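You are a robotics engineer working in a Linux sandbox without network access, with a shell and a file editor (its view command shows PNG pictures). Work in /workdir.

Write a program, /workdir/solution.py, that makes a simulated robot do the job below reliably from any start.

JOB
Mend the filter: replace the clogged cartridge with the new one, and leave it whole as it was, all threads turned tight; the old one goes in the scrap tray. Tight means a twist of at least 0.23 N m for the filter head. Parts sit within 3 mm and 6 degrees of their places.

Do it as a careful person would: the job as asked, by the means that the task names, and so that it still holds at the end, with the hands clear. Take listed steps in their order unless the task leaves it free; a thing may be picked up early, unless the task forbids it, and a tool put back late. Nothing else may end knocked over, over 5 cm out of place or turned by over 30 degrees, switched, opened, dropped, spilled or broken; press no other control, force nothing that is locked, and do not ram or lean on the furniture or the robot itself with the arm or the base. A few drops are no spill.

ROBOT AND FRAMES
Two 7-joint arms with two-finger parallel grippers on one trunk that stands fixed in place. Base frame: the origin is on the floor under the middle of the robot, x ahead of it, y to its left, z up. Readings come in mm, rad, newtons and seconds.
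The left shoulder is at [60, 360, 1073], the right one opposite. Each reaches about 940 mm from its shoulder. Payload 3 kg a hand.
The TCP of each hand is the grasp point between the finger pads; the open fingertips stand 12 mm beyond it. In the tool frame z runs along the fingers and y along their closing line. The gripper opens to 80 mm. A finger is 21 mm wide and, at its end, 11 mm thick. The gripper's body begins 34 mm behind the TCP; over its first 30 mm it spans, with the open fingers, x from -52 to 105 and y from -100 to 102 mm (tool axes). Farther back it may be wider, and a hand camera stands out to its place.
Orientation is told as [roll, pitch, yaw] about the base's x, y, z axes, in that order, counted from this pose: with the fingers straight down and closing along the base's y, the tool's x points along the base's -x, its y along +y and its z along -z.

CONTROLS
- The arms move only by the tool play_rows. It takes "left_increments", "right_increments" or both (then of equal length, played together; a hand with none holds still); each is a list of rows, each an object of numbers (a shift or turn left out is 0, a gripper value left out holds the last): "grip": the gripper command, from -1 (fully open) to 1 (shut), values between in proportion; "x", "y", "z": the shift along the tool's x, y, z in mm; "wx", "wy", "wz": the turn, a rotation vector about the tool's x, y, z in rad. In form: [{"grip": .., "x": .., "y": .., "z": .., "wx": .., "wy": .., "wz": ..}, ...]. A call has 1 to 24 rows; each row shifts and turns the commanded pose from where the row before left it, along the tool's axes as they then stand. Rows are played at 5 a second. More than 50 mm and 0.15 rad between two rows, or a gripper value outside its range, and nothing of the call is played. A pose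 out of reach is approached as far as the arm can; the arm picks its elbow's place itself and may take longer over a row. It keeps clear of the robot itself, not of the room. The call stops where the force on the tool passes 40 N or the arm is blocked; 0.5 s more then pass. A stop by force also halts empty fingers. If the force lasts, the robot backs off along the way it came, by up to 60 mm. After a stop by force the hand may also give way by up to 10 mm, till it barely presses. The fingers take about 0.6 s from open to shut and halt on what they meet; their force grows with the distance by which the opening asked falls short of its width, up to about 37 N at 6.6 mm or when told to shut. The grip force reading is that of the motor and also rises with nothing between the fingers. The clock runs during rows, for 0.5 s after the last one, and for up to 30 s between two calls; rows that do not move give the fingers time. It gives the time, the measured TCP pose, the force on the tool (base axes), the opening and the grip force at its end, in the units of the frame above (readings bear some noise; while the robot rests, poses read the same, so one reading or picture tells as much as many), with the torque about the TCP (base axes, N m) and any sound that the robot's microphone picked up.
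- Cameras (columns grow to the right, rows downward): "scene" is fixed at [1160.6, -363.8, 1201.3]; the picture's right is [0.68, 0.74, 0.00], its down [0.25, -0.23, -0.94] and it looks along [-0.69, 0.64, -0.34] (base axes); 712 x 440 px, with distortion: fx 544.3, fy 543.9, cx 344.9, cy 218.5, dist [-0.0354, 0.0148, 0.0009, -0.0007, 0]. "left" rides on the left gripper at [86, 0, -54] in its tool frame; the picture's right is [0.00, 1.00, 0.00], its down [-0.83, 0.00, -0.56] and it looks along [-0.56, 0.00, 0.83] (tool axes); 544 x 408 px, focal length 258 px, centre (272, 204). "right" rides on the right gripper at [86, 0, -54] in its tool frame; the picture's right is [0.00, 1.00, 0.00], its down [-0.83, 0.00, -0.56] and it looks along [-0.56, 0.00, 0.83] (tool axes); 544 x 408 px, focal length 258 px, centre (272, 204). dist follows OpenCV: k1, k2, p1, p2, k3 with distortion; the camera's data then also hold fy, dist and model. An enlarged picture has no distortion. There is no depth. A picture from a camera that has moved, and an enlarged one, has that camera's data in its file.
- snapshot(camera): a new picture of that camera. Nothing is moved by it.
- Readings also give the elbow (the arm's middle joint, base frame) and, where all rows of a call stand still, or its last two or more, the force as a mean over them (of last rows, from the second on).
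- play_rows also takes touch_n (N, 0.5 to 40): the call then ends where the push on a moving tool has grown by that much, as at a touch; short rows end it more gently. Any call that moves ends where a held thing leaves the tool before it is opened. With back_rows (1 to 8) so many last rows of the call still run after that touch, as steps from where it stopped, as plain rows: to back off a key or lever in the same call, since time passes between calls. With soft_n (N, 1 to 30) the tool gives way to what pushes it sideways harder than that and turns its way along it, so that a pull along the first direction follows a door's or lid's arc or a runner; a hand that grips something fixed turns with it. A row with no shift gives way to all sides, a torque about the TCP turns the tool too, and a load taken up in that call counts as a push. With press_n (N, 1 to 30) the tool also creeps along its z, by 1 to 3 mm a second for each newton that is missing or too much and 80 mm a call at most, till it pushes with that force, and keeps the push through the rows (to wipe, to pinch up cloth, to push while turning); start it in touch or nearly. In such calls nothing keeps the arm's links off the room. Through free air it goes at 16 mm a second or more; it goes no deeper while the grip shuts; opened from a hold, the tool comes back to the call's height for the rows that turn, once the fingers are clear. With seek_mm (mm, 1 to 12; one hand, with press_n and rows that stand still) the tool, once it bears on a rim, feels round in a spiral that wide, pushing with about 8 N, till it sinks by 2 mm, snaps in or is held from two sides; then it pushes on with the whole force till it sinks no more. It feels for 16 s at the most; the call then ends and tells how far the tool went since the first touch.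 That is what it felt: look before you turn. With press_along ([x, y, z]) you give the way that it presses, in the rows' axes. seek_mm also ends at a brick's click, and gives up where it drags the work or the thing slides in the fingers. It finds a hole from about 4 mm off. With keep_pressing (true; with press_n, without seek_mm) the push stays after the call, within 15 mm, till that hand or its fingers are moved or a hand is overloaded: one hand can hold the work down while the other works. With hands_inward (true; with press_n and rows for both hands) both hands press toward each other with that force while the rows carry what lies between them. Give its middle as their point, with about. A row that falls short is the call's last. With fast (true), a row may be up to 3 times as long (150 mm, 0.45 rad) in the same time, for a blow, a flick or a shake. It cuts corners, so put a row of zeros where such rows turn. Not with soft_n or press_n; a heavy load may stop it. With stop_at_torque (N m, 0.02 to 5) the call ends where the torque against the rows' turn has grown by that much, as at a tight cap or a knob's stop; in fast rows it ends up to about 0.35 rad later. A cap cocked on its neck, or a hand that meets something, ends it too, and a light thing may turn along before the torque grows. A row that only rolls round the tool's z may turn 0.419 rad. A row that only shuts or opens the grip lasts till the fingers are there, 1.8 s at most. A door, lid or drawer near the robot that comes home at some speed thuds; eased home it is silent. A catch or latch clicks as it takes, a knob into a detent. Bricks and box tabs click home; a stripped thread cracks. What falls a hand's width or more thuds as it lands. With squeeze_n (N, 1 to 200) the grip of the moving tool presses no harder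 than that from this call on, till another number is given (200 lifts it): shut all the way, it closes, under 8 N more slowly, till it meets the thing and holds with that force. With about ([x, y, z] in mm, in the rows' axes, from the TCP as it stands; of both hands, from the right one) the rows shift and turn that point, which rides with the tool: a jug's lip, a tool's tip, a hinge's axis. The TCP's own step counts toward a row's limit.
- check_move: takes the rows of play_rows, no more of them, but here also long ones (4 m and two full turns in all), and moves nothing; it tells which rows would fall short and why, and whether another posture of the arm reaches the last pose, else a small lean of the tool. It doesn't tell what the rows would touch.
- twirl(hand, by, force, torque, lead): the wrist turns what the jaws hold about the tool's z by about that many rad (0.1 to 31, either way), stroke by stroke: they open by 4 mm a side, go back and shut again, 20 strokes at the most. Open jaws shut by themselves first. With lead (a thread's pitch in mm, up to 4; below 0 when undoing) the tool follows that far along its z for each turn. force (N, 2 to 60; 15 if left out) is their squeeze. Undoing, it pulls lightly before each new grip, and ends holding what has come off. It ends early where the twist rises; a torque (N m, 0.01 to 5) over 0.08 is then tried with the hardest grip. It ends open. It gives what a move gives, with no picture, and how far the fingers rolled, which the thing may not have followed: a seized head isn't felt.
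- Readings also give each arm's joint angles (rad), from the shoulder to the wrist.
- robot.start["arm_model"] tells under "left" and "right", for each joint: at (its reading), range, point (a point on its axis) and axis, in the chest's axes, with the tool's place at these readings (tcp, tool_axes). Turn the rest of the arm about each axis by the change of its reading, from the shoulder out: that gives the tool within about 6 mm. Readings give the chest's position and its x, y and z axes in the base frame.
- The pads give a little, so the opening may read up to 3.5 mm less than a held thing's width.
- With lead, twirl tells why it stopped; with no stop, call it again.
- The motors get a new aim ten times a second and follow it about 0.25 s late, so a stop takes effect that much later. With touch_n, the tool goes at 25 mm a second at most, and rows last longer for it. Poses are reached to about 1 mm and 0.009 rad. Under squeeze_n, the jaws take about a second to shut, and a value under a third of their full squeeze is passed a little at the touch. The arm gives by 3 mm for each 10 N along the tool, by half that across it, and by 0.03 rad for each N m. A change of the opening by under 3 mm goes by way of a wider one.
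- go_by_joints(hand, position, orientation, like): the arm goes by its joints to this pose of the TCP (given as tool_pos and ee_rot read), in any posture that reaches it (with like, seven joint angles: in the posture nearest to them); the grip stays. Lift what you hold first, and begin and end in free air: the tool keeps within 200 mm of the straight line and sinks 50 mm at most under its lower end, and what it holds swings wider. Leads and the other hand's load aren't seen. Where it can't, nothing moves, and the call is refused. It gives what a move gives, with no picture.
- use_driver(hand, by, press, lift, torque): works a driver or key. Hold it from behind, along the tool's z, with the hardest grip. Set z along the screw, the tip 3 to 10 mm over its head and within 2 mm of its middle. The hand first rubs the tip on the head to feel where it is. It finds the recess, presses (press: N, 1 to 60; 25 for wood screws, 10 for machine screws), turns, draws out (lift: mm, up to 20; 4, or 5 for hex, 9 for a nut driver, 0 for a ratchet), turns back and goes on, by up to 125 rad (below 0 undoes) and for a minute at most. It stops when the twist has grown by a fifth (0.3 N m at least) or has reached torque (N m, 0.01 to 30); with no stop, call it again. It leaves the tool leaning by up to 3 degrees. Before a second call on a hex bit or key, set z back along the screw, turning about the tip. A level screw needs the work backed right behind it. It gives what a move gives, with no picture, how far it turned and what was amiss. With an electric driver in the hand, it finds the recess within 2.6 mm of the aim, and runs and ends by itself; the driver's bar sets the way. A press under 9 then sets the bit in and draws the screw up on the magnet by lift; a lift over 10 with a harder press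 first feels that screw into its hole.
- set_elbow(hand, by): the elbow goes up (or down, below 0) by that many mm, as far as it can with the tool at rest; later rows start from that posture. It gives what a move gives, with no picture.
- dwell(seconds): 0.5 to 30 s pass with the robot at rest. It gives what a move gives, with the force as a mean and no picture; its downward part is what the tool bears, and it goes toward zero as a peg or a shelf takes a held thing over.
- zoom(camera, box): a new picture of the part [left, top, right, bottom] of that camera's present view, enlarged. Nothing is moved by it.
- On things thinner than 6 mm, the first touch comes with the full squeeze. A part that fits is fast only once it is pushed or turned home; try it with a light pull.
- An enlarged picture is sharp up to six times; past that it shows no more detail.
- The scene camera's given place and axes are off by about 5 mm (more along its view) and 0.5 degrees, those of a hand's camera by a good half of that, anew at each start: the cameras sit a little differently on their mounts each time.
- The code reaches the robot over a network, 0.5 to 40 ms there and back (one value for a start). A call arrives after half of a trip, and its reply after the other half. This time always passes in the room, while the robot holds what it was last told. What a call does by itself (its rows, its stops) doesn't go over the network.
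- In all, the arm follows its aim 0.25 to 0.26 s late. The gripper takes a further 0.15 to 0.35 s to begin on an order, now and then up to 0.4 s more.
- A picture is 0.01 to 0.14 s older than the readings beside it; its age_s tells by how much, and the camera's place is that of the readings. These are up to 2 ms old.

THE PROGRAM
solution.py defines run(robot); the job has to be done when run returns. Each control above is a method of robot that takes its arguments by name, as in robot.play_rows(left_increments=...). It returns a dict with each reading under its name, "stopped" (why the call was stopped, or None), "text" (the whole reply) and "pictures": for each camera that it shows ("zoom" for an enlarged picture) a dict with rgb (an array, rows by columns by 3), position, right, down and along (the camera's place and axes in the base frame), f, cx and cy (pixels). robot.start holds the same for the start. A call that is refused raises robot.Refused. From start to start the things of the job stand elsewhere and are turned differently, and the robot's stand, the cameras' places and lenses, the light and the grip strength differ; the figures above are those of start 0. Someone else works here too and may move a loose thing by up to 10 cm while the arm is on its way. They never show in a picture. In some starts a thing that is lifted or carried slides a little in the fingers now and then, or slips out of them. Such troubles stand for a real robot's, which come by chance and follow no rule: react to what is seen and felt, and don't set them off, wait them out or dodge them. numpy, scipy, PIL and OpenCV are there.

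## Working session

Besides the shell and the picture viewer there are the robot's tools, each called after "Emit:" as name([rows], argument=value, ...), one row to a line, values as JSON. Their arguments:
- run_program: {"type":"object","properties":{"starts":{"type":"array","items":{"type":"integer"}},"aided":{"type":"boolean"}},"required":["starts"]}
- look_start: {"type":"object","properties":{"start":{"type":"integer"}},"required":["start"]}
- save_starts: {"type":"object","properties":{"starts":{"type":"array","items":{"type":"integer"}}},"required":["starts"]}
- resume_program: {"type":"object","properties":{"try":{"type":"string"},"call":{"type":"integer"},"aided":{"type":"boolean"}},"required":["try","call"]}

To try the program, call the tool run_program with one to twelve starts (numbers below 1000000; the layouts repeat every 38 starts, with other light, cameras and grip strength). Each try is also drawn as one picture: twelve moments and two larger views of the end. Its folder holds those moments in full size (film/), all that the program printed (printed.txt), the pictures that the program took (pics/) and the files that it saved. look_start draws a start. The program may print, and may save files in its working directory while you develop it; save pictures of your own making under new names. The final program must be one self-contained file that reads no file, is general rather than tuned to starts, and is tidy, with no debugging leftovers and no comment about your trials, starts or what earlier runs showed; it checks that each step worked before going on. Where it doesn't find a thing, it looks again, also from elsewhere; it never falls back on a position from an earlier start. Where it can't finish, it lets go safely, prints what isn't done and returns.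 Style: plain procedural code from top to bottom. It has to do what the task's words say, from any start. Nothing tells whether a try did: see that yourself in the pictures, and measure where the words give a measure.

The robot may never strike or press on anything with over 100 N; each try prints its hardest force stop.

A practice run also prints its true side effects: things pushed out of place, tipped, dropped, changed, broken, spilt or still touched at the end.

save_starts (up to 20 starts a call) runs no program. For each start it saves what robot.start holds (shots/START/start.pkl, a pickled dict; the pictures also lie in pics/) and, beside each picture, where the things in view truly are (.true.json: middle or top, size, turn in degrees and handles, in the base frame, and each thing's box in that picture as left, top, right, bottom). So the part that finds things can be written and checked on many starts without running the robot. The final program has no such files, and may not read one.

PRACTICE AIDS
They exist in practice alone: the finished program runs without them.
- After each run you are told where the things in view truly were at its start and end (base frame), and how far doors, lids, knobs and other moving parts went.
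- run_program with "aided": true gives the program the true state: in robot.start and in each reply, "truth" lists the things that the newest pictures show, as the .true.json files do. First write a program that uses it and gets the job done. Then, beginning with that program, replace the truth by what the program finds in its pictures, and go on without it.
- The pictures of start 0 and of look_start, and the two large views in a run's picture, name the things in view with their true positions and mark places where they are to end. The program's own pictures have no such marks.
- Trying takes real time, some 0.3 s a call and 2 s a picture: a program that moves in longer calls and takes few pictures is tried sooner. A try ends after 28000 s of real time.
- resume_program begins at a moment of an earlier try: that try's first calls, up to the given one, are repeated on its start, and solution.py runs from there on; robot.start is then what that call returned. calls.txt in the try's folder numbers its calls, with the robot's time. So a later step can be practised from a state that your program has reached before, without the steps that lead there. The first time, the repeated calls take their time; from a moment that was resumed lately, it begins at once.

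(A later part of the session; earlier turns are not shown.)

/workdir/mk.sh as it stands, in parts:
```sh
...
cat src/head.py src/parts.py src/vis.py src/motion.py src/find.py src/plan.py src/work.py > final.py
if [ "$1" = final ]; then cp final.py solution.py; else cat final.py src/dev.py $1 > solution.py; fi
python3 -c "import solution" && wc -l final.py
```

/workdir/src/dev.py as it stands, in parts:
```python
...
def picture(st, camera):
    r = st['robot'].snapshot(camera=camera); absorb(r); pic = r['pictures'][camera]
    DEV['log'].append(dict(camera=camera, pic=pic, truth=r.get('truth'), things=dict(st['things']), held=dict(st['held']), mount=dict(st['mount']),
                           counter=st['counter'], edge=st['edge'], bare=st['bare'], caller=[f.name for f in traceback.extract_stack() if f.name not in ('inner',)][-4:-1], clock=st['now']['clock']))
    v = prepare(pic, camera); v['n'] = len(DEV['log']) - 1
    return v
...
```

```bash
cd /workdir; cat src/plan.py
```

```text
# ---------------------------------------------------------------- planning

def hand_balls(opening):
    """The fingers with their sweep, the gripper, its camera and the wrist as points in the tool's frame."""
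    half = opening / 2
    tips = block((-10.5, 10.5), (half - 11, half + 11), (-7, 12), 11)
    boxes = [((-10.5, 10.5), (half, half + 26), (-34, -12)),
             ((-25, 25), (0, 102), (-60, -34)), ((-32, 32), (0, 102), (-85, -60)), ((-52, -30), (0, 16), (-80, -46)),
             ((73, 110), (0, 13), (-80, -46)), ((30, 80), (0, 0), (-95, -66)), ((-50, 50), (0, 95), (-130, -105)),
             ((-55, 55), (0, 50), (-260, -160))]
    points = np.vstack([tips] + [block(*box, 26) for box in boxes])
    return np.pad(np.vstack([points, points * [1, -1, 1]]), ((0, 0), (0, 1)))


HAND = {opening: hand_balls(opening) for opening in (40, 56, 62, 80)}
PALM = HAND[80][HAND[80][:, 2] <= -34]
HOLD = attitude(0, np.pi / 2 - 0.14)
BEHIND = np.array([66.0, 0, 0])
EVERY_YAW = np.arange(16) * np.pi / 8
LEANS = (0, 0.25, 0.5, 0.79, -0.25, -0.5, -0.79)


def placed(balls, p, R):
    balls = np.asarray(balls, float)
    return np.c_[p + balls[:, :3] @ R.T, balls[:, 3]]


def obstacles(st, skip):
    """The counter, as one huge ball, and all parts but these."""
    counter = [[st["edge"] + 1e6, 0, st["counter"] - 1e6, 1e6]]
    return np.vstack([counter] + [placed(BALLS[name], *st["things"][name]) for name in st["things"] if name not in skip])


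def gaps(moving, fixed):
    """How far each moving ball is beside each fixed one, and how far above it."""
    radii = moving[:, 3:] + fixed[:, 3]
    return cdist(moving[:, :2], fixed[:, :2]) - radii, moving[:, 2:3] - fixed[:, 2] - radii


def room(moving, fixed):
    return np.maximum(*gaps(moving, fixed)).min()


def clearance(places, fixed):
    return (cdist(places[:, :2], fixed[:, :2]) - fixed[:, 3]).min(1)


def standing(st, name):
    return tilt(st["things"][name][1]) < 0.35


def contents(st, name):
    """The cartridges that stand in this part."""
    things = st["things"]
    return [other for other in ("old", "new") if name == "bowl" and name in things and other in things
            and standing(st, other) and apart(things[other][0], things["bowl"][0]) < 12]


def capped(st):
    """Whether the head sits on the bowl, not screwed tight."""
    return "head" in st["things"] and "head" not in st["held"] and st["things"]["head"][0][2] > st["counter"] + 110


def binned(st):
    if "old" not in st["things"]:
        return False
    (p, R), cartridge = st["things"]["tray"], placed(CARTRIDGE, *st["things"]["old"])
    return (abs((cartridge[:, :3] - p) @ R) < [52, 32, 80]).all()


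def strain(st, hand, p, R, opening, fixed):
    """What speaks against this pose of the tool; infinite where it can't be taken."""
    lean = np.pi - tilt(R)
    if lean > 1.5 or abs(R[2, 1]) > 0.3:
        return np.inf
    wrist, outward = wrist_turn(st, hand, p, R), R[:, 2] @ level(azimuth(p - shoulder(st, hand)))
    if abs(wrist) > (WRIST_RANGE if lean < 0.95 else 1.2) or outward > min(0.75, apart(p, shoulder(st, hand)) / 1000):
        return np.inf
    far = max(stretch(st, hand, p + z * UP, R) for z in (0, 70))
    gap = room(placed(HAND[opening], p, R), fixed) if far < REACH else 0
    if gap < 3:
        return np.inf
    return (3 * max(0, 16 - gap) + 25 * lean + 10 * (1 - outward) + 0.3 * max(0, far - 675)
            + 2 * abs(wrist - 0.78 * SIDE[hand]) + 15 * max(0, abs(wrist) - 2))


def ways_to_take(name, R):
    """The ways to take a part with these axes.

    Each is a cost, the tool's place from the part's middle, its axes, the opening to come with and the width held.
    """
    if tilt(R) > 0.35:
        places, opening, width = FALLEN[name]
        holds = [(3 * k, z * R[:, 2] + 4 * UP, opening, width) for k, z in enumerate(places)]
        if name == "head" and abs(R[2, 0]) < 0.12:
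            holds.append((0, 4 * R[:, 2] + 5 * UP, 80, 68))
        if name == "head" and abs(R[2, 0]) > 0.9:
            holds.append((0, 9 * R[:, 2], 40, 24))
        ways = [(cost, q, attitude(yaw, lean), opening, width) for cost, q, opening, width in holds
                for yaw in azimuth(R[:, 2]) + np.array([0, np.pi]) for lean in LEANS]
        return [way for way in ways if room(placed(PALM, *way[1:3]), placed(BALLS[name], 0, R)) > 0]
    if name in ("filter", "head"):
        yaws = azimuth(R[:, 0]) + np.arange(4) * np.pi / 2
        holds = [(0, 2.3, yaw, 40, 24) for yaw in yaws[::2]] + [(25, 2, yaw, 80, 68) for yaw in yaws[1::2]]
    else:
        holds = [(0, 36, yaw, 80, 53) if name == "bowl" else (0, 39, yaw, 62, 41.5) for yaw in EVERY_YAW]
    return [(cost, z * UP, attitude(yaw, lean), opening, width)
            for cost, z, yaw, opening, width in holds for lean in (LEANS[:1] if name == "bowl" else LEANS)]


def best_goal(st, hand, tool, part, opening, goals, fixed):
    """The cheapest goal for a part that the tool holds so: its cost and the tool's pose there."""
    best = np.inf, None, None
    for cost, p, R in goals:
        if cost < best[0]:
            spin = R @ part[1].T
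            q, Q = p + spin @ (tool[0] - part[0]), spin @ tool[1]
            cost += strain(st, hand, q, Q, opening, fixed) + 0.02 * apart(q, tool[0]) + 3 * abs(3 - np.trace(spin)) ** 0.5
            best = min(best, (cost, q, Q), key=lambda option: option[0])
    return best


def reachable(st, hand, poses):
    """Ask the arm whether it can come down to each of these poses in turn."""
    course, high = [pose(st, hand)], st["counter"] + 150
    for p, R in poses:
        course += path(st, hand, course[-1], [at(p, max(high, p[2]))], R, 1000, 1.0)[1:] + [(p, R)]
    return "every row is in reach" in st["robot"].check_move(**{hand + "_increments": rows_along(course)})["text"]


def choose_way(st, name, goals, base):
    """The hand and the way to take the part that suit both where it is and one of the goals; or None."""
    p, R = st["things"][name]
    load = [name, *contents(st, name)]
    ends = [R, R @ turn([np.pi, 0, 0])] if name in ("old", "new") and not standing(st, name) else [R]
    here = obstacles(st, load + (["bowl"] if name in contents(st, "bowl") else []))
    there = obstacles(st, load + base)
    options = []
    for hand, R in product(st["calibrated"] if standing(st, name) else SIDE, ends):
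        for cost, q, Q, opening, width in ways_to_take(name, R):
            tool = p + q, Q
            cost += strain(st, hand, *tool, opening, here) + 5 * (hand != st["out"])
            if cost < np.inf:
                more, *end = best_goal(st, hand, tool, (p, R), opening, goals, there)
                options.append((cost + more, hand, R, (q, Q, opening, width), [tool, end]))
    for cost, hand, R, way, poses in sorted(options, key=lambda option: option[0])[:8]:
        if cost < np.inf:
            use(st, hand)
            if reachable(st, hand, poses):
                st["things"][name] = p, R
                return way
    return None


def route(st, p, R):
    """Poses that carry the held part low over the counter, round or over the rest, to above this pose.

    Near the edge, a part that is high up moves straight in or out, so that it could only fall inward.
    """
    hand, start = st["out"], pose(st, st["out"])
    moving = np.vstack([HAND[st["opening"]]] + [placed(BALLS[name], *st["held"][name]) for name in st["held"]])
    fixed = obstacles(st, st["held"])
    detours = st["bare"][(st["bare"][:, 0] > st["edge"] + 45) & (st["bare"][:, 0] < st["edge"] + 260)][::17]
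    detours = detours[apart(detours, start[0]) + apart(detours, p) < apart(start[0], p) + 220]
    ways = [[]] + [[detour] for detour in detours]
    courses = [[([*way, p], R)] for way in ways]
    if "bowl" in st["things"] and apart(st["things"]["bowl"][0], start[0]) < 20:
        courses += [[([start[0] + BEHIND], start[1]), ([*way, p], R)] for way in ways]
    elif "bowl" in st["things"] and apart(st["things"]["bowl"][0], p) < 20:
        courses += [[([*way, p + BEHIND], R), ([p], R)] for way in ways]
    options = []
    for course in courses:
        poses = [(at(start[0], p[2]), start[1])]
        for corners, Q in course:
            poses += path(st, hand, poses[-1], [at(corner, p[2]) for corner in corners], Q, 14)[1:]
        places = np.array([q for q, _ in poses])
        unknown = cdist(places[:, :2], st["bare"][:, :2]).min(1) > 25
        lifts, lowest = [], []
        for (q, Q), doubt in zip(poses, unknown):
            beside, above = gaps(placed(moving, q, Q), fixed)
            lowest.append(15 - above[:, 0].min())
            above[:, 0] -= 2 + 50 * doubt
            lifts.append((15 - above[beside < 14]).max())
        lifts = maximum_filter1d(lifts, 3)
        poses = [(q + lift * UP, Q) for (q, Q), lift in zip(poses, lifts)]
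        along_edge = abs(np.gradient(places[:, 1])) / 7 * (places[:, 0] < st["edge"] + 110)
        cost = np.sum(10 + (lifts - lowest) * (1 + along_edge) + np.maximum(0, st["edge"] + 60 - places[:, 0]))
        cost += 0.5 * apart(places[1:], places[:-1]).sum()
        options.append((cost + sum(5 * max(0, stretch(st, hand, *tool) - REACH) for tool in poses), poses))
    return min(options, key=lambda option: option[0])[1]


def turners(st, p):
    """The hands that can turn the head at p while the other holds the bowl, each with a cost."""
    if not 39 < p[0] - st["edge"] < 55:
        return []
    fixed = obstacles(st, ["filter", "head", "bowl", *contents(st, "bowl")])[1:]
    gap = min(room(placed(HAND[80], at(p, st["counter"] + 44), HOLD), fixed),
              room(placed(BALLS["filter"], at(p, st["counter"] + STANDS["filter"]), upright(0)), fixed))
    far = {hand: stretch(st, hand, at(p, st["counter"] + 180), attitude(0)) for hand in SIDE}
    behind = room(placed(HEAD, at(p + BEHIND, st["counter"] + STANDS["head"]), upright(0)), fixed)
    cost = 3 * max(0, 30 - gap) + 0.5 * max(0, 20 - behind) + 2 * max(0, max(far.values()) - 680)
    return sorted((cost + 0.15 * abs(p[1] - 40 * SIDE[hand]), hand)
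                  for hand in SIDE if gap > 4 and far[hand] < REACH + 4 and -205 < p[1] * SIDE[hand] < 105)


# Goals for a part are lists of a cost, a place and axes.

def at_the_edge(st, name):
    places = [np.array([st["edge"] + 47, y, st["counter"] + STANDS[name]]) for y in range(-190, 191, 10)]
    places = [(turners(st, p)[0][0] + 0.1 * apart(p, st["things"][name][0]), p) for p in places
              if turners(st, p) and apart(st["bare"], p).min() < 10]
    yaw = azimuth(st["things"][name][1][:, 0])
    return [(cost, p, upright(yaw + more)) for cost, p in sorted(places, key=lambda place: place[0])[:8]
            for more in EVERY_YAW[::2]]


def open_places(st, name):
    """A few bare places near the part, clear of the other things and of their ways, each with a cost."""
    things, load = st["things"], [name, *contents(st, name)]
    spots = st["bare"][(st["bare"][:, 0] > st["edge"] + 55) & (st["bare"][:, 0] < st["edge"] + 240)]
    fixed = obstacles(st, load)[1:]
    gap = clearance(spots, fixed)
    cost = 0.15 * apart(spots, things[name][0]) + np.maximum(0, (60 if standing(st, name) else 130) - gap)
    cost += 0.3 * np.maximum(0, st["edge"] + 90 - spots[:, 0])
    hands = [st["out"]] if st["held"] else SIDE
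    far = np.min([[stretch(st, hand, spot + 90 * UP, attitude(0)) for spot in spots] for hand in hands], 0)
    cost += 0.5 * np.maximum(0, far - 670) + 2 * np.maximum(0, far - REACH)
    for other in things:
        if other not in load:
            cost += np.maximum(0, (105 if standing(st, other) else 200) - apart(spots, things[other][0]))
    if name == "head":
        behind = things["bowl"][0] + BEHIND
        ways = np.vstack([np.linspace(behind, things[end][0], 30) for end in ("tray", "new", "bowl")])
        cost += 0.6 * np.maximum(0, 66 - cdist(spots[:, :2], ways[:, :2]).min(1))
        cost += 0.5 * sum(np.maximum(0, 32 - clearance(between, fixed)) for between in np.linspace(behind, spots, 8))
    cost[gap < 40] = np.inf
    places = []
    while cost.min() < np.inf and len(places) < (8 if standing(st, name) else 32):
        places.append((cost.min(), spots[cost.argmin()]))
        cost[apart(spots, places[-1][1]) < 55] = np.inf
    return places


def out_of_the_way(st, name):
    """Standing on an open place. A fallen head may be let go a little tilted, to settle by itself."""
    R = st["things"]["bowl" if name == "head" else name][1]
    rests = [(4 * abs(wrap(yaw)) * (name == "head"), STANDS[name], upright(azimuth(R[:, 0]) + yaw)) for yaw in EVERY_YAW]
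    if name == "head" and not standing(st, name):
        rests += [(20, 62, upright(yaw) @ righted(st["things"][name][1], 0.3)) for yaw in EVERY_YAW]
    return [(cost + more, spot + height * UP, axes) for cost, spot in open_places(st, name) for more, height, axes in rests]


def laid_ready(st, name):
    """Lying on an open place with its foot away from the robot, so that a hand can stand it up from there."""
    p, R = st["things"][name]
    height = 29 if tilt(R) > 2 else p[2] - floor_under(st, name, p)
    axes = upright(-azimuth(-R[:, 2])) @ righted(R, np.pi / 2)
    return [(cost, spot + height * UP, upright(azimuth(spot - shoulder(st, nearest_hand(st, spot, SIDE))) + yaw) @ axes)
            for cost, spot in open_places(st, name) for yaw in (0, -0.4, 0.4, -0.8, 0.8)]


def in_the_tray(st, name):
    (p, R), floor = st["things"]["tray"], st["counter"] + TRAY_FLOOR
    if standing(st, name):
        return [(abs(x) / 3, at(p + x * R[:, 0], floor + STANDS[name]), upright(yaw)) for x in (0, -30, 30) for yaw in EVERY_YAW]
    axes = righted(st["things"][name][1], np.pi / 2)
    return [(0, at(p, floor + 21), upright(azimuth(R[:, 0]) - azimuth(axes[:, 2]) + flip) @ axes @ turn([end, 0, 0]))
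            for flip, end in product((0, np.pi), repeat=2)]


def in_the_bowl(st, name):
    return [(0, at(st["things"]["bowl"][0], st["counter"] + BOWL_FLOOR + STANDS[name]), upright(yaw)) for yaw in EVERY_YAW]


def on_the_bowl(st, name):
    p, R = st["things"]["bowl"]
    return [(0, at(p, st["counter"] + STANDS["filter"] + THREAD_DEPTH), upright(azimuth(R[:, 0]) - 0.03))]


def back_home(st, name):
    """Where the filter stood, or the nearest place to that with room for it."""
    p, R = st["home"]
    fixed = obstacles(st, [name])[1:]
    places = [p] + sorted(st["bare"][st["bare"][:, 0] > st["edge"] + 40], key=lambda place: apart(place, p))
    return [(0, next(at(q, p[2]) for q in places if room(placed(BALLS[name], at(q, p[2]), R), fixed) > 2), R)]
```

```bash
cd /workdir; cat src/work.py
```

```text
# ---------------------------------------------------------------- taking and putting

def note_hold(st, parts):
    """Remember how these parts sit in the hand."""
    p, R = pose(st, st["out"])
    st["held"] = {name: (R.T @ (q - p), R.T @ Q) for name, (q, Q) in parts.items()}
    st["things"].update(parts)


def seize(st, name, p, R, opening, width):
    """Come down on the part with the tool at this pose, and shut the fingers on it."""
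    hand = st["out"]
    if pose(st, hand)[0][2] > p[2] + 40:
        jaws(st, hand, opening)
        move(st, hand, p + 40 * UP, R, 15)
        if move(st, hand, p + 10 * UP, R, 5, touch_n=6):
            raise Trouble(f"the hand met something over the {TITLES[name]}")
    settle(st, hand, p + 10 * UP, R)
    # Astride the pipe, the fingertips find the top of the head.
    astride = opening == 40 and standing(st, name)
    touched = move(st, hand, p - 9 * astride * UP, R, 2, touch_n=4)
    if touched != astride and abs(pose(st, hand)[0][2] - p[2]) > 3:
        raise Trouble(f"the {TITLES[name]} isn't felt where it was seen")
    jaws(st, hand, 0)
    if abs(st["now"][hand + "_opening"] - width) > 4:
        raise Trouble(f"the fingers missed the {TITLES[name]}")
    (here, axes), (q, Q) = pose(st, hand), st["things"][name]
    shift = axes[:, 1] * ((here - q) @ axes[:, 1]) + astride * (here[2] - p[2]) * UP
    if name in ("filter", "head") or not standing(st, name):
        Q = upright(wrap(heading(axes) - azimuth(Q[:, 0 if standing(st, name) else 2]), np.pi / 2)) @ Q
    parts = {other: (st["things"][other][0] + shift, st["things"][other][1]) for other in contents(st, name)}
    st.update(opening=opening, width=width)
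    note_hold(st, {name: (q + shift, Q), **parts})


def release(st, by):
    st["held"] = {}
    jaws(st, st["out"], st["opening"])
    p, R = pose(st, st["out"])
    back = UP - R[:, 2]
    move(st, st["out"], p + by * back / back[2], R, 15)


def hover(st, name, q, Q):
    """Look at the part from above the place where it is to be taken. True if it hadn't moved."""
    p, R = st["things"][name]
    fly(st, st["out"], at(p + q - 30 * Q[:, 2], max(st["counter"] + 130, (p + q)[2] + 68)), Q)
    view = picture(st, st["out"])
    if not locate(st, [view], name):
        raise Trouble(f"the {TITLES[name]} isn't where it was")
    before = obstacles(st, [name])
    notice_moves(st, [view, picture(st, "scene")], [other for other in in_sight(st) if other != name])
    return (apart(st["things"][name][0], p) < 10 and abs(st["things"][name][0][2] - p[2]) < 12
            and np.trace(R.T @ st["things"][name][1]) > 2.9 and np.array_equal(before, obstacles(st, [name])))


def seen_in_hand(st, view, name):
    """The held part's pose in the tool's frame as this view shows it, and whether it shows it well."""
    (p, R), look = pose(st, st["out"]), "pipe" if name in ("filter", "head") else name
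    q, Q, share = fit(st, [view], look, *st["things"][name], [3, 3, 4, 0.1, 0.1, 0.05])
    return R.T @ (q - p), R.T @ Q, share > 0.45


def follow_slide(st, name, before, after):
    """Allow for how far the part has slid in the fingers between two looks. True if it has."""
    q, Q = st["held"][name]
    spin = after[1] @ before[1].T
    slid = after[0] + spin @ (q - before[0]), spin @ Q
    by = np.linalg.norm(placed(BALLS[name], *slid) - placed(BALLS[name], q, Q), axis=1).max()
    if not (before[2] and after[2] and by > 2.5):
        return False
    st["held"][name] = slid
    st["things"].update(in_hand(st))
    return True


def carry(st, p, R):
    hand = st["out"]
    poses = [pose(st, hand)]
    for number, (q, Q) in enumerate(route(st, p, R)):
        poses += path(st, hand, poses[-1], [q], Q, 15 if number else 10)[1:]
        if number == 0:
            poses += poses[-1:]
    play(st, hand, rows_along(poses) + STILL)


def put(st, name, where, base):
    """Carry the held part to one of the goals that where gives, and set it down there by touch."""
    hand, goals = st["out"], where(st, name)
    before = seen_in_hand(st, picture(st, hand), name)
    for arrived in range(5):
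        cost, p, R = best_goal(st, hand, pose(st, hand), st["things"][name], st["opening"], goals,
                               obstacles(st, [*st["held"], *base]))
        if cost == np.inf:
            raise Trouble(f"the {TITLES[name]} can't be put down from this hold")
        if arrived and apart(p, pose(st, hand)[0]) < 12 and np.trace(R.T @ pose(st, hand)[1]) > 2.95:
            break
        carry(st, p, R)
        view = picture(st, hand)
        after = seen_in_hand(st, view, name)
        if follow_slide(st, name, before, after):
            before = after
        if base:
            follow_base(st, view, base[0])
            goals = where(st, name)
    else:
        raise Trouble(f"the place for the {TITLES[name]} keeps changing")
    height = pose(st, hand)[0][2]
    nudges = [np.zeros(3)] + [3 * level(k * np.pi / 3) for k in range(6) if "bowl" in base]
    for nudge in nudges:
        settle(st, hand, at(p + nudge, height), R)
        if not move(st, hand, p + nudge - 10 * UP, R, 3, touch_n=4):
            raise Trouble(f"nothing bears the {TITLES[name]}")
        if pose(st, hand)[0][2] < p[2] + 13:
            break
        height = pose(st, hand)[0][2] + 6
        rise(st, hand, 6)
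    else:
        raise Trouble(f"something is in the way of the {TITLES[name]}")
    release(st, 65)
    jaws(st, hand, 80)
    view = picture(st, hand)
    if not locate(st, [view], name):
        raise Trouble(f"the {TITLES[name]} isn't where it was put")
    if name in ("old", "new") and "bowl" in base:
        follow_base(st, view, "bowl")


def follow_base(st, view, base):
    """Look again at the bowl or the tray; what stands in the bowl goes with it."""
    inside, before = contents(st, base), st["things"][base][0]
    if not locate(st, [view], base):
        raise Trouble(f"the {TITLES[base]} isn't where it was")
    if apart(st["things"][base][0], before) > 8:
        for name in inside:
            st["things"][name] = at(st["things"][base][0], st["things"][name][0][2]), st["things"][name][1]


def plan_shift(st, name, where, base):
    """The part to move next, the way to take it, where to put it and what lies under it there.

    That is this part to its goal if it can be done, else to a halt, else a neighbour out of its way.
    """
    things = st["things"]
    moves = [(name, where, list(base))] if standing(st, name) or where is in_the_tray else []
    moves += [(name, out_of_the_way, [])] * (where is not out_of_the_way or not moves)
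    moves += [(name, laid_ready, [])] * (not standing(st, name))
    distance = {other: apart(things[other][0], things[name][0]) for other in in_sight(st)
                if other != "tray" and other not in contents(st, "bowl") and standing(st, other)}
    moves += [(other, out_of_the_way, []) for other in sorted(distance, key=distance.get) if 15 < distance[other] < 180]
    for part, goal, under in moves:
        way = choose_way(st, part, goal(st, part), under)
        if way:
            return part, way, goal, under
    raise Trouble(f"there is no way to take the {TITLES[name]}")


def shift(st, name, where, base=()):
    """Take a part and put it at one of the goals that where gives, or do what brings that nearer."""
    for _ in range(4):
        part, (q, Q, opening, width), goal, under = plan_shift(st, name, where, base)
        planned = st["things"][part][1]
        if hover(st, part, q, Q):
            p, R = st["things"][part]
            if part == "filter" and not st["home"]:
                st["home"] = p, R
            spin = upright(Rotation.from_matrix(R @ planned.T).as_rotvec()[2])
            seize(st, part, p + spin @ q, spin @ Q, opening, width)
            return put(st, part, goal, under)
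    raise Trouble(f"the {TITLES[name]} keeps moving")


# ---------------------------------------------------------------- the thread

def take_pipe(st, name, middle, yaw):
    """Take the head by its pipe, right over the bowl's middle, with the tool at this yaw."""
    seize(st, name, at(middle, st["things"][name][0][2] + 2.3), attitude(yaw), 40, 24)


def clamp(st, name):
    """One hand holds the bowl from the front, the other the head's pipe from above."""
    things, counter = st["things"], st["counter"]
    p, R = things[name]
    turner = turners(st, p)[0][1]
    holder = OTHER[turner]
    park(st)
    swing_to(st, holder, [410, 80 * SIDE[holder], counter + 120], HOLD, ELBOW_IN)
    st.update(holder=holder, out=turner)
    over = at(p - 60 * level(azimuth(p - shoulder(st, turner))), counter + 290)
    swing_to(st, turner, over, attitude(easy_yaw(st, turner, p)), ELBOW_OUT)
    move(st, holder, at(p - [100, 0, 0], counter + 70), HOLD)
    yaw = easy_yaw(st, turner, p) + wrap(azimuth(R[:, 0]) - easy_yaw(st, turner, p), np.pi)
    if not hover(st, name, np.zeros(3), attitude(yaw)):
        raise Trouble("something was moved")
    p = things[name][0]
    grasp = np.array([min(p[0] - 3, st["edge"] + 48), p[1], counter + 44])
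    settle(st, holder, grasp - [57, 0, 0], HOLD, 30)
    if move(st, holder, grasp, HOLD, 5, touch_n=8):
        raise Trouble("the holding hand met something")
    settle(st, holder, grasp, HOLD)
    jaws(st, holder, 0)
    if abs(st["now"][holder + "_opening"] - 55) > 3 or not locate(st, [picture(st, turner)], name):
        raise Trouble("the holding hand missed the bowl")
    p, R = things[name]
    middle = np.array([p[0], pose(st, holder)[0][1], counter + STANDS["bowl"]])
    take_pipe(st, name, middle, yaw + wrap(azimuth(R[:, 0]) - yaw, np.pi))
    if name == "filter":
        p, R = things.pop("filter")
        things.update(head=(p, R), bowl=(p, R), old=(at(middle, counter + BOWL_FLOOR + STANDS["old"]), R))
        st.update(home=st["home"] or (p, R), held={"head": st["held"]["filter"]})
    things["bowl"] = middle, things["bowl"][1]


def unclamp(st):
    """The holding hand opens and draws back from the counter."""
    holder = st["holder"]
    jaws(st, holder, 80)
    p, R = pose(st, holder)
    if p[0] > st["edge"] - 30:
        move(st, holder, at([st["edge"] - 30, p[1]], p[2]), R, 15)
        move(st, holder, at([st["edge"] - 55, p[1]], st["counter"] + 74), R)
    move(st, holder, np.array([410, 80 * SIDE[holder], st["counter"] + 120]), HOLD)


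def regrip(st):
    """Take the pipe anew, half a turn of the wrist toward the middle of its range."""
    release(st, 32)
    twist(st, -np.pi * np.sign(wrist(st)), 0.4)
    yaw, pipe = heading(pose(st, st["out"])[1]), azimuth(st["things"]["head"][1][:, 0])
    take_pipe(st, "head", st["things"]["bowl"][0], yaw + wrap(pipe - yaw, np.pi))


def twist(st, angle, step, pitch=0, **options):
    """Roll the tool, the undoing way for an angle above 0."""
    count = int(abs(angle) / step) + 1
    row = {"wz": float(-angle / count), "z": float(-angle / count * pitch / 2 / np.pi)}
    return play(st, st["out"], [row] * count + STILL, **options)


def wrist(st):
    return wrist_turn(st, st["out"], *pose(st, st["out"]))


def torque(st):
    """The twist between the two hands."""
    return (st["now"][st["out"] + "_moment"][2] - st["now"][st["holder"] + "_moment"][2]) / 2


def head_turned(st):
    """How far the head stands turned against the bowl from how it was."""
    return wrap(azimuth(st["things"]["head"][1][:, 0]) - azimuth(st["things"]["bowl"][1][:, 0]))


def thread_left(st):
    """How far the head is over its tight place."""
    return st["things"]["head"][0][2] - st["counter"] - STANDS["filter"]


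def undo_thread(st):
    """Turn the head back, stroke by stroke, until it follows a light pull."""
    hand = st["out"]
    for _ in range(12):
        if wrist(st) > 0.7:
            regrip(st)
        twist(st, np.pi / 2 - wrist(st), 0.14, THREAD_PITCH)
        if thread_left(st) > THREAD_DEPTH - 2:
            p, R = pose(st, hand)
            if not move(st, hand, p + 15 * UP, R, 1.5, touch_n=7):
                return
            move(st, hand, p, R, 3)
    raise Trouble("the head doesn't come off")


def set_head_straight(st):
    """Turn the lifted head to stand on the bowl as it did, and lower it."""
    twist(st, wrap(wrist(st) - 0.03 - head_turned(st)) - wrist(st), 0.14)
    p, R = pose(st, st["out"])
    move(st, st["out"], p - 25 * UP, R, 2, touch_n=4)


def nip_up(st):
    """Turn on in small steps for as long as the thread resists. True once it is tight."""
    torques = []
    while len(torques) < 4 or max(torques[-4:]) > 0.07 and len(torques) < 30:
        twist(st, -0.025, 0.02)
        torques.append(torque(st))
        if torques[-1] > TIGHT:
            return True
    return False


def tighten_thread(st):
    """Seat the head and turn it down until it is tight. True if it went all the way."""
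    play(st, st["out"], STILL, press_n=6, seek_mm=5)
    for _ in range(22):
        if wrist(st) < -1.3:
            regrip(st)
        stopped = twist(st, max(-1.6, -1.6 - wrist(st)), 0.075, press_n=4, stop_at_torque=0.17)
        if (stopped or torque(st) > 0.1) and nip_up(st):
            return thread_left(st) < 3.5
    raise Trouble("the head doesn't get tight")


def unscrew(st, name):
    clamp(st, name)
    undo_thread(st)
    unclamp(st)
    put(st, "head", out_of_the_way, [])


def screw_on(st):
    clamp(st, "head")
    for attempt in range(3):
        if attempt or abs(head_turned(st)) > 0.15:
            undo_thread(st)
            set_head_straight(st)
        if tighten_thread(st) and (abs(head_turned(st)) < 0.14 or attempt):
            break
    else:
        raise Trouble("the head binds before it is down")
    release(st, 65)
    jaws(st, st["out"], 80)
    things = st["things"]
    things["filter"] = at(things.pop("bowl")[0], st["counter"] + STANDS["filter"]), things.pop("head")[1]
    del things["new"]
    unclamp(st)


# ---------------------------------------------------------------- the job

def at_home(st):
    (p, R), (_, q, Q) = st["things"]["filter"], back_home(st, "filter")[0]
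    return apart(p, q) < 2 + st["homings"] and np.trace(R.T @ Q) > 1 + 2 * np.cos(0.05 + 0.02 * st["homings"])


def advance(st):
    """Do the next step of the job. False when none is left."""
    things = st["things"]
    whole, mended = "filter" in things, "new" not in things
    fallen = [name for name in things if name != "old" and not standing(st, name)]
    if fallen:
        shift(st, fallen[0], out_of_the_way)
    elif whole and not mended:
        if not turners(st, things["filter"][0]):
            shift(st, "filter", at_the_edge)
        elif len(st["calibrated"]) < 2:
            calibrate(st, OTHER[st["calibrated"][0]])
        else:
            unscrew(st, "filter")
    elif capped(st):
        if not turners(st, things["head"][0]):
            shift(st, "head", out_of_the_way)
        elif "new" in contents(st, "bowl"):
            screw_on(st)
        else:
            unscrew(st, "head")
    elif "old" in things and not binned(st):
        shift(st, "old", in_the_tray, ["tray"])
    elif not whole:
        if not turners(st, things["bowl"][0]):
            shift(st, "bowl", at_the_edge)
        elif "new" not in contents(st, "bowl"):
            shift(st, "new", in_the_bowl, ["bowl"])
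        else:
            shift(st, "head", on_the_bowl, ["bowl", "new"])
    elif not at_home(st):
        st["homings"] += 1
        shift(st, "filter", back_home)
    else:
        return False
    return True


def let_go(st):
    """Put down whatever is held, and take the hands off everything."""
    hand = st["out"]
    if st["held"] and not st["holder"]:
        try:
            put(st, next(iter(st["held"])), out_of_the_way, [])
        except (Trouble, st["robot"].Refused):
            if st["held"]:
                p, R = pose(st, hand)
                move(st, hand, at(p, st["counter"] + 12), R, 3, touch_n=4)
    elif st["held"]:
        p, R = pose(st, hand)
        move(st, hand, at(p, st["counter"] + 12), R, 3, touch_n=4)
    st["held"] = {}
    if hand:
        jaws(st, hand, st["now"][hand + "_opening"] + 18)
        rise(st, hand, max(0, st["counter"] + TRAVEL_HEIGHT - pose(st, hand)[0][2]))
        jaws(st, hand, 80)
    if st["holder"]:
        unclamp(st)


def look_over(st):
    """Find every part anew. If the clogged cartridge is gone, the filter can still be mended."""
    for name in sorted(st["things"], key=lambda name: name != "head"):
        try:
            if name in in_sight(st):
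                find(st, name)
        except Lost:
            if name != "old":
                raise
            del st["things"]["old"]


def left_undone(st):
    things = st["things"]
    if st["bare"] is None or "filter" in things and "new" in things:
        return ["the cartridge is not replaced"]
    checks = {"the clogged cartridge is not in the scrap tray": binned(st),
              "the filter is not screwed shut on the new cartridge": "filter" in things,
              "the filter is not back in its place": "filter" in things and at_home(st)}
    return [text for text, done in checks.items() if not done]


def run(robot):
    st = dict(robot=robot, now=robot.start, mount={camera: np.zeros(6) for camera in ("scene", *SIDE)}, calibrated=[],
              counter=None, edge=None, bare=None, views=[], things={}, home=None, homings=0,
              out=None, holder=None, held={}, opening=80, width=0)
    troubles = 0
    for _ in range(70):
        try:
            if troubles:
                let_go(st)
            if st["bare"] is None:
                survey(st)
            elif troubles:
                look_over(st)
            if not advance(st):
                look_over(st)
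                if not advance(st):
                    break
            troubles = 0
        except (Trouble, robot.Refused) as trouble:
            print("Trouble:", trouble)
            troubles += 1
            if troubles > 7:
                break
    for text in left_undone(st):
        print("Not done:", text)
    try:
        if troubles:
            let_go(st)
        park(st)
    except (Trouble, robot.Refused) as trouble:
        print("The hands are not parked:", trouble)
```

```bash
cd /workdir; cat ed.py; cat t_plan.py; cat t_route.py; cat lp.py; cat drop_a.py drop.py; ls runs; ls shots | head -50; ls runs/0*19* runs/0*21*; nproc; free -g
```

```text
def edit(f,*pairs):
    f='/workdir/src/'+f+'.py'; s=open(f).read()
    for a,b in pairs:
        assert s.count(a)==1,(f,a,s.count(a)); s=s.replace(a,b)
    open(f,'w').write(s)
def between(f,a,b,new):
    f='/workdir/src/'+f+'.py'; s=open(f).read(); i=s.index(a); j=s.index(b,i) if b else len(s); open(f,'w').write(s[:i]+new+s[j:])
import pickle,sys,json,glob,time,numpy as np,collections
import final as F
from final import *
import kin
np.set_printoptions(precision=0,suppress=True,linewidth=200)
EDGES={}
def layout(n):
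    T={}
    for f in glob.glob(f'shots/{n}/pics/*.true.json'):
        for t in json.load(open(f))['things']: T[t['name']]=t
    return T
exec(open('src/edges.py').read())
class Robot:
    def __init__(s,start): s.start=start
def state(n):
    d=pickle.load(open(f'shots/{n}/start.pkl','rb')); d.pop('pictures'); T=layout(n)
    edge=float(EDGES[tuple(int(v) for v in T["filter bowl"]["centre"][:2])])
    st=dict(robot=Robot(d),now=d,counter=780.,edge=edge,held={},out=None,holder=None,calibrated=['left','right'],opening=80,width=0,home=None,things={})
    st['bare']=np.array([(x,y,780.) for x in edge+np.arange(10,290,10) for y in np.arange(-500,501,10)])
    for k,nm in (('tray','scrap tray'),('filter','filter head'),('new','new cartridge')):
        st['things'][k]=at(T[nm]['centre'],780+STANDS[k]),upright(np.radians(T[nm]['yaw']))
    st['home']=st['things']['filter']
    return st
F.use=lambda st,hand: st.update(out=hand)
F.reachable=lambda st,hand,poses: True
def opened(st):
    g=min(at_the_edge(st,'filter'),key=lambda g:g[0]); p,R=g[1],st['things'].pop('filter')[1]
    st['things'].update(head=(p,R),bowl=(at(p,819),R),old=(at(p,835),R))
    g=min(out_of_the_way(st,'head'),key=lambda g:g[0]); st['things']['head']=g[1:]
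def fall(st,name,near,rng,spread=110):
    for _ in range(1000):
        p=near+np.r_[rng.uniform(-spread,spread,2),0]; yaw=rng.uniform(0,2*np.pi)
        if name in('filter','head'): z,R=(34,lying(yaw,np.pi/2)) if rng.random()<.6 else (29,lying(yaw,rng.uniform(-.55,.55)))
        if name=='head' and rng.random()<.3: z,R=12,lying(yaw,0,2.32)
        if name not in('filter','head'): z,R=(28 if name=='bowl' else 21),lying(yaw)
        b=placed(BALLS[name],at(p,780+z),R)
        if b[:,0].min()>st['edge']+10 and (cdist(b[:,:2],(o:=obstacles(st,[name])[1:])[:,:2])-b[:,3:]-o[:,3]).min()>0:
            st['things'][name]=at(p,780+z),R; return
if __name__=='__main__':
    rng=np.random.default_rng(0); name=sys.argv[1]; res=collections.Counter()
    for n in range(38):
      for rep in range(int(sys.argv[2])):
        st=state(n); t0=time.time()
        if name=='filter':
            g=min(at_the_edge(st,'filter'),key=lambda g:g[0]); a=rng.random()
            near=st['things']['filter'][0]*a+g[1]*(1-a)
        else:
            opened(st); near=st['things']['bowl'][0]+[50,0,0]
            if name!='old': st['things']['old']=in_the_tray(st,'old')[0][1:]
        fall(st,name,near,rng)
        steps=[]
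        todo=name
        for k in range(7):
            where={'old':in_the_tray}.get(todo,out_of_the_way) if todo==name else out_of_the_way
            try: todo,way,goal,under=F.plan_shift(st,todo,where,['tray'] if where is in_the_tray else [])
            except Trouble: steps.append('NONE'); break
            p,R=st['things'][todo]; q,Q,opening,width=way; tool=(p+q,Q); load=[todo,*contents(st,todo)]
            c,e,E=best_goal(st,st['out'],tool,(p,R),opening,goal(st,todo),obstacles(st,load+under))
            S=E@tool[1].T
            for o in load: st['things'][o]=e+S@(st['things'][o][0]-tool[0]),S@st['things'][o][1]
            steps.append(goal.__name__[:4] if todo==name else 'clear')
            if todo==name and (standing(st,name) or goal is in_the_tray): break
            todo=name
        else: steps.append('LOOP')
        res[' '.join(steps)]+=1
        if len(sys.argv)>3 and ('NONE' in steps or 'LOOP' in steps): print(n,steps,st['edge'],{k:(v[0][:2],round(azimuth(v[1][:,2]),1),round(v[1][2,0],1)) for k,v in st['things'].items() if k in(name,'tray')},f'{time.time()-t0:.1f}')
    print(name,res.most_common())
from t_plan import *
ims=[]; COL=dict(filter=(0,0,0),head=(0,140,255),old=(0,90,90),new=(0,170,0),tray=(0,0,200),bowl=(255,100,0))
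def setpose(st,h,p,R): st['now']=dict(st['now'],**{h+'_tool_pos':p,h+'_ee_rot':Rotation.from_matrix(R@FINGERS_DOWN).as_euler('xyz')})
def px(st,p): return (int(200-p[1]*.45),int(190-(p[0]-st['edge'])*.45))
def do(st,im,name,where,base):
    part,way,goal,under=F.plan_shift(st,name,where,base); p,R=st['things'][part]; q,Q,opening,width=way
    setpose(st,st['out'],p+q,Q); st['opening']=opening; note_hold(st,{part:(p,R)})
    c,e,E=best_goal(st,st['out'],(p+q,Q),(p,R),opening,goal(st,part),obstacles(st,[part]+under))
    t=time.time(); r=route(st,e,E); t=time.time()-t
    low=min(z[0][2] for z in r)
    for a,b in zip(r,r[1:]): cv2.line(im,px(st,a[0]),px(st,b[0]),COL[part],1+2*int(min(a[0][2],b[0][2])-780-{'head':58,'filter':123}.get(part,89)>60))
    setpose(st,st['out'],e,E); st['things'].update(in_hand(st)); st['held']={}
    cv2.circle(im,px(st,e),9,COL[part],1)
    return f"{part}:{goal.__name__[:7]}:{st['out'][0]}{np.pi-tilt(E):.1f}:{len(r)}:{t:.1f}s"
for n in (range(int(sys.argv[1]),int(sys.argv[2])) if len(sys.argv)==3 else map(int,sys.argv[1:])):
    st=state(n); im=np.full((200,400,3),255,np.uint8); cv2.line(im,(0,190),(400,190),(0,0,0)); T=st['things']; out=[]
    for b in placed(TRAY,*T['tray'])[:-2]: cv2.circle(im,px(st,b),1,COL['tray'])
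    cv2.circle(im,px(st,T['new'][0]),9,COL['new'],-1); cv2.circle(im,px(st,T['filter'][0]),12,(150,150,150),-1)
    if not turners(st,T['filter'][0]): out.append(do(st,im,'filter',at_the_edge,[]))
    p,R=T.pop('filter'); T.update(head=(p+[0,0,30],R),bowl=(at(p,819),R),old=(at(p,835),R))
    st['out']=h=turners(st,p)[0][1]; Q=attitude(easy_yaw(st,h,p)+1.57); T['head']=T['head'][0],upright(heading(Q)); setpose(st,h,T['head'][0]+[0,0,2],Q); st['opening']=40; note_hold(st,{'head':T['head']})
    c,e,E=best_goal(st,h,pose(st,h),T['head'],40,out_of_the_way(st,'head'),obstacles(st,['head'])); r=route(st,e,E)
    out.append(f"[{st['edge']:.0f} y{p[1]:.0f} {h[0]} park {e[:2]} c{c:.0f}]")
    for a,b in zip(r,r[1:]): cv2.line(im,px(st,a[0]),px(st,b[0]),(200,0,200),1+2*int(min(a[0][2],b[0][2])>898))
    setpose(st,h,e,E); T.update(in_hand(st)); st['held']={}; cv2.circle(im,px(st,e),13,COL['head'],-1)
    out+= [do(st,im,'old',in_the_tray,['tray']),do(st,im,'new',in_the_bowl,['bowl']),do(st,im,'head',on_the_bowl,['bowl','new'])]
    print(n,*out); cv2.putText(im,str(n),(3,14),0,.5,(0,0,255),1); ims.append(im)
while len(ims)%4: ims.append(ims[0]*0)
cv2.imwrite(f'v/r{sys.argv[1]}.png',np.vstack([np.hstack(ims[i:i+4]) for i in range(0,len(ims),4)]))
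import pickle,sys,cv2,numpy as np
# lp.py cols width run:n,n,n ...
cols,w=int(sys.argv[1]),int(sys.argv[2]); ims=[]
for a in sys.argv[3:]:
    d,ns=a.split(':'); L=pickle.load(open(f'runs/{d}/log.pkl','rb'))
    for n in ns.split(','):
        im=cv2.resize(L[int(n)]['pic']['rgb'],(w,w*3//4),interpolation=cv2.INTER_AREA)[:,:,::-1].copy(); cv2.putText(im,f'{d} #{n}',(3,14),0,.45,(0,0,255),1); ims.append(im)
while len(ims)%cols: ims.append(ims[0]*0)
cv2.imwrite('v/a.png',np.vstack([np.hstack(ims[i:i+cols]) for i in range(0,len(ims),cols)]))
CHANCE = dict(head=1, old=2, new=1, head2=1)

import random
_carry = carry
DROPS = dict(n=0, per={}, rng=None, bad=0)
def carry(st, p, R):
    name = next(iter(st['held']))
    rng = DROPS['rng'] = DROPS['rng'] or random.Random(int(1000 * st['home'][0][0]))
    hand = st["out"]
    poses = [pose(st, hand)]
    for number, (q, Q) in enumerate(route(st, p, R)):
        poses += path(st, hand, poses[-1], [q], Q, 15 if number else 10)[1:]
        if number == 0:
            poses += poses[-1:]
    rows = rows_along(poses)
    clear = np.array([min(placed(BALLS[name], q + Q @ st['held'][name][0], Q @ st['held'][name][1]) @ [0, 0, 1, -1]) - st['counter'] for q, Q in poses[1:]])
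    bowl = st['things'].get('bowl', st['things'].get('filter'))[0]
    off = [apart(q + Q @ st['held'][name][0], bowl) for q, Q in poses[1:]]
    high = [i for i in range(len(rows)) if clear[i] > 50 and i > 2 and off[i] > 8]
    key = name + ('2' if name == 'head' and 'new' in contents(st, 'bowl') else '')
    k = DROPS['per'].get(key, 0)
    if name == 'filter' and k < CHANCE.get('filter', 0):
        DROPS['per'][key] = k + 1
        a = rng.uniform(0, 2 * np.pi)
        rows = [{'z': -12}] * 2 + [{'wx': 0.1 * float(np.cos(a)), 'wy': 0.1 * float(np.sin(a))} for _ in range(6)] + [{'grip': -1}]
        held, st['held'] = st['held'], {}
        play(st, hand, rows + STILL); play(st, hand, [{'z': -30}, {'z': -30}] + STILL)
        jaws(st, hand, 0)
        dprint('DROP filter', a)
        raise Trouble('dropped by the test')
    if high and k < CHANCE.get(key, 0) and tilt(st['things'][name][1]) < 0.3:
        DROPS['per'][key] = k + 1
        i = rng.choice(high)
        rows = rows[:i + 1]; rows[max(0, i - 1)]['grip'] = float(1 - st['opening'] / 40)
        held, st['held'] = st['held'], {}
        play(st, hand, rows + STILL)
        st['held'] = held; st['things'].update(in_hand(st)); st['held'] = {}
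        jaws(st, hand, 0); st['now'] = st['robot'].dwell(seconds=3)
        r = st['robot'].snapshot(camera='scene'); absorb(r)
        dprint('DROP', key, 'off', round(off[i]), 'clear', round(clear[i]), 'bowl', bowl[:2], '->', ' | '.join(f"{k} {np.array(t['centre']) - at(bowl, 780)} t{t['tilt']}" for k, t in DEV['T'].items() if k in DEV['seen'] and (k == name or t['tilt'] > 5)))
        raise Trouble('dropped by the test')
    play(st, hand, rows + STILL)
def screw_on(st):
    raise SystemError('end of test')
_adv2 = _adv; _lo = look_over
def advance(st):
    if st['now']['clock'] > 1500: raise SystemError('too long')
    try: r = _adv2(st); DROPS['bad'] = 0; return r
    except Trouble as e:
        DROPS['bad'] += 'by the test' not in str(e) and 'slipped' not in str(e)
        if DROPS['bad'] > 2: raise SystemError('stuck')
        raise
def look_over(st):
    try: _lo(st)
    except Lost:
        raise SystemError('lost')
003_start0
004_start0
005_start0
006_start3
007_start3
008_start3
009_start3
010_start2
011_start3
012_start4
012_start5
012_start6
012_start7
012_start8
012_start9
013_start10
013_start12
013_start13
013_start14
013_start15
013_start16
013_start17
013_start18
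013_start19
013_start20
014_start0
014_start21
015_start0
015_start21
016_start21
017_start0
018_start0
018_start21
019_start22
019_start23
019_start24
019_start25
019_start26
019_start27
020_start28
020_start29
020_start30
020_start31
021_start1
021_start11
021_start32
021_start33
021_start34
021_start35
021_start36
021_start37
0
1
10
11
12
13
14
15
16
17
18
19
2
20
21
22
23
24
25
26
27
28
29
3
30
31
32
33
34
35
36
37
4
5
6
7
8
9
runs/013_start19:
calls.txt
film.png
log.pkl
out.txt
printed.txt
solution.py

runs/014_start21:
calls.txt
film.png
log.pkl
out.txt
printed.txt
solution.py

runs/015_start21:
calls.txt
film.png
out.txt
printed.txt
solution.py

runs/016_start21:
calls.txt
film.png
printed.txt
solution.py

runs/018_start21:
calls.txt
film.png
out.txt
printed.txt
solution.py
verbose.txt

runs/019_start22:
calls.txt
film.png
log.pkl
out.txt
printed.txt
solution.py
verbose.txt

runs/019_start23:
calls.txt
film.png
out.txt
printed.txt
solution.py
verbose.txt

runs/019_start24:
calls.txt
film.png
log.pkl
out.txt
printed.txt
solution.py
verbose.txt

runs/019_start25:
calls.txt
film.png
out.txt
printed.txt
solution.py
verbose.txt

runs/019_start26:
calls.txt
film.png
log.pkl
out.txt
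printed.txt
solution.py
verbose.txt

runs/019_start27:
calls.txt
film.png
log.pkl
out.txt
printed.txt
solution.py
verbose.txt

runs/021_start1:
calls.txt
film.png
out.txt
printed.txt
solution.py
verbose.txt

runs/021_start11:
calls.txt
film.png
out.txt
printed.txt
solution.py
verbose.txt

runs/021_start32:
calls.txt
film.png
out.txt
printed.txt
solution.py
verbose.txt

runs/021_start33:
calls.txt
film.png
log.pkl
out.txt
printed.txt
solution.py
verbose.txt

runs/021_start34:
calls.txt
film.png
out.txt
printed.txt
solution.py
verbose.txt

runs/021_start35:
calls.txt
film.png
out.txt
printed.txt
solution.py
verbose.txt

runs/021_start36:
calls.txt
film.png
out.txt
printed.txt
solution.py
verbose.txt

runs/021_start37:
calls.txt
film.png
out.txt
printed.txt
solution.py
verbose.txt
2
               total        used        free      shared  buff/cache   available
Mem:               3           0           3           0           0           3
Swap:              0           0           0
```

```bash
cd /workdir; python3 - <<'E'
import re
s=open('src/dev.py').read()
s=s.replace("DEV['log'].append(dict(camera=camera, pic=pic,","DEV['log'].append(dict(camera=camera, pic=dict(pic, rgb=cv2.imencode('.jpg', np.ascontiguousarray(pic['rgb'][:, :, ::-1]), [cv2.IMWRITE_JPEG_QUALITY, 97, cv2.IMWRITE_JPEG_SAMPLING_FACTOR, cv2.IMWRITE_JPEG_SAMPLING_FACTOR_444])[1]),")
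open('src/dev.py','w').write(s)
E
cat > lg.py <<'E'
import pickle,cv2,numpy as np
def load(d):
    L=pickle.load(open(f'/workdir/runs/{d}/log.pkl','rb'))
    for e in L:
        if e['pic']['rgb'].ndim<3: e['pic']['rgb']=cv2.imdecode(e['pic']['rgb'],1)[:,:,::-1].copy()
    return L
E
sed -i 's/L=pickle.load(open(f.runs\/{d}\/log.pkl.,.rb.))/L=__import__("lg").load(d)/' lp.py; cat lp.py | sed -n 5p
python3 -c "
import cv2; print(cv2.__version__, cv2.IMWRITE_JPEG_SAMPLING_FACTOR_444)"
ls shots/0 shots/0/pics; ls -la runs/*/log.pkl; cat kin.py | head -60; cat src/edges.py
```

```text
    d,ns=a.split(':'); L=__import__("lg").load(d)
4.12.0 1118481
shots/0:
pics
start.pkl

shots/0/pics:
000_left.json
000_left.png
000_left.true.json
000_right.json
000_right.png
000_right.true.json
000_scene.json
000_scene.png
000_scene.true.json
-rw-r--r-- 1 agent agent 13341327 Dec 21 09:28 runs/012_start6/log.pkl
-rw-r--r-- 1 agent agent  6671875 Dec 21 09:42 runs/013_start17/log.pkl
-rw-r--r-- 1 agent agent 13342449 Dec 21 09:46 runs/013_start19/log.pkl
-rw-r--r-- 1 agent agent  5615756 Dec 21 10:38 runs/014_start0/log.pkl
-rw-r--r-- 1 agent agent  5615049 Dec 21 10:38 runs/014_start21/log.pkl
-rw-r--r-- 1 agent agent 28637232 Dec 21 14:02 runs/019_start22/log.pkl
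-rw-r--r-- 1 agent agent 34254025 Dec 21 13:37 runs/019_start24/log.pkl
-rw-r--r-- 1 agent agent 34263422 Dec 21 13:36 runs/019_start26/log.pkl
-rw-r--r-- 1 agent agent 34241420 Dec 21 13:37 runs/019_start27/log.pkl
-rw-r--r-- 1 agent agent 35936163 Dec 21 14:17 runs/020_start28/log.pkl
-rw-r--r-- 1 agent agent 38886305 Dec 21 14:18 runs/020_start29/log.pkl
-rw-r--r-- 1 agent agent 37955336 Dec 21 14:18 runs/020_start31/log.pkl
-rw-r--r-- 1 agent agent 20944977 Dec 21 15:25 runs/021_start33/log.pkl
from lib import *
import pickle
def rodr(a,t):
    K=np.array([[0,-a[2],a[1]],[a[2],0,-a[0]],[-a[1],a[0],0]])
    return np.eye(3)+np.sin(t)*K+(1-np.cos(t))*K@K
def fk(M,q,chest=np.array([0,0,1073.])):
    R=np.eye(3); t=chest.copy(); P=[];A=[]
    for i in range(7):
        a=np.array(M['axis'][i]); a=a/np.linalg.norm(a); p=np.array(M['point'][i])
        P.append(R@p+t); A.append(R@a)
        Q=rodr(a,q[i]-M['at'][i]); t=t+R@(p-Q@p); R=R@Q
    return R@np.array(M['tcp'])+t, R@np.array(M['tool_axes']).T, np.array(P), np.array(A)
def ik(M,p,R,q,it=60,margin=0.05):
    lo,hi=np.array(M['range']).T; lo=lo+margin; hi=hi-margin; lo[3]=0.5; q=np.clip(np.array(q,float),lo,hi)
    for k in range(it):
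        x,Rx_,P,A=fk(M,q)
        e=np.r_[(p-x)/300,Rot.from_matrix(R@Rx_.T).as_rotvec()]
        if np.linalg.norm(e)<2e-3: return q
        J=np.vstack([np.cross(A,x-P).T/300,A.T])
        dq=J.T@np.linalg.solve(J@J.T+0.003*np.eye(6),e)
        sat=((q<=lo)&(dq<0))|((q>=hi)&(dq>0))
        if sat.any():
            J[:,sat]=0; dq=J.T@np.linalg.solve(J@J.T+0.003*np.eye(6),e)
        q=np.clip(q+dq*min(1,0.5/np.abs(dq).max()),lo,hi)
def side(psi,t):
    z=np.array([np.cos(psi)*np.cos(t),np.sin(psi)*np.cos(t),-np.sin(t)]); y=np.array([-np.sin(psi),np.cos(psi),0])
    return np.stack([np.cross(y,z),y,z],1)
if __name__=='__main__':
    d=pickle.load(open('shots/0/start.pkl','rb'))
    rng=np.random.default_rng(0); np.set_printoptions(precision=2,suppress=True,linewidth=200)
    for h in ['left','right']:
      M=d['arm_model'][h]; lo,hi=np.array(M['range']).T; sg=1 if h=='left' else -1
      for x in [540,740]:
        for y in [-100*sg,100*sg]:
          for psi in [0,-0.4*sg]:
            sol=[q for q in (ik(M,np.array([x,y,820.]),side(psi,0.12),rng.uniform(lo,hi)) for _ in range(40)) if q is not None]
            sol.sort(key=lambda q:-np.minimum(q-lo,hi-q).min())
            print(h,x,y,psi,len(sol))
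            seen=set()
            for q in sol:
                key=(q[1]>0,q[5]>0.2,q[6]>0,q[4]>0)
                if key in seen or q[1]<0: continue
                seen.add(key); P=fk(M,q)[2]
                print('    ',q,'margin %.2f'%np.minimum(q-lo,hi-q).min(),'elbow',P[3].round(),'wrist',P[5].round())
EDGES={(656, 282): 583, (769, 91): 583, (600, -10): 683, (686, 142): 533, (726, 118): 483, (729, 134): 633, (598, 243): 683, (749, 219): 633, (608, 208): 533, (755, 152): 633, (725, 3): 633, (844, 235): 683, (609, 274): 533, (692, -81): 633, (715, 68): 583, (668, 30): 583, (641, 243): 533, (636, 136): 533, (740, 115): 583, (750, 257): 583, (789, 53): 533, (709, -8): 483, (712, 133): 633, (671, 260): 683, (703, 142): 483, (819, 208): 633, (771, 93): 583, (755, 102): 583, (785, 93): 583, (646, -1): 483, (761, 127): 633, (692, 124): 533, (687, 168): 583, (771, 205): 583, (755, -82): 683, (782, -37): 583, (751, 68): 683, (808, 77): 583}
EDGES.update({(600,-10):483,(598,243):533,(671,260):583,(751,68):533})
```

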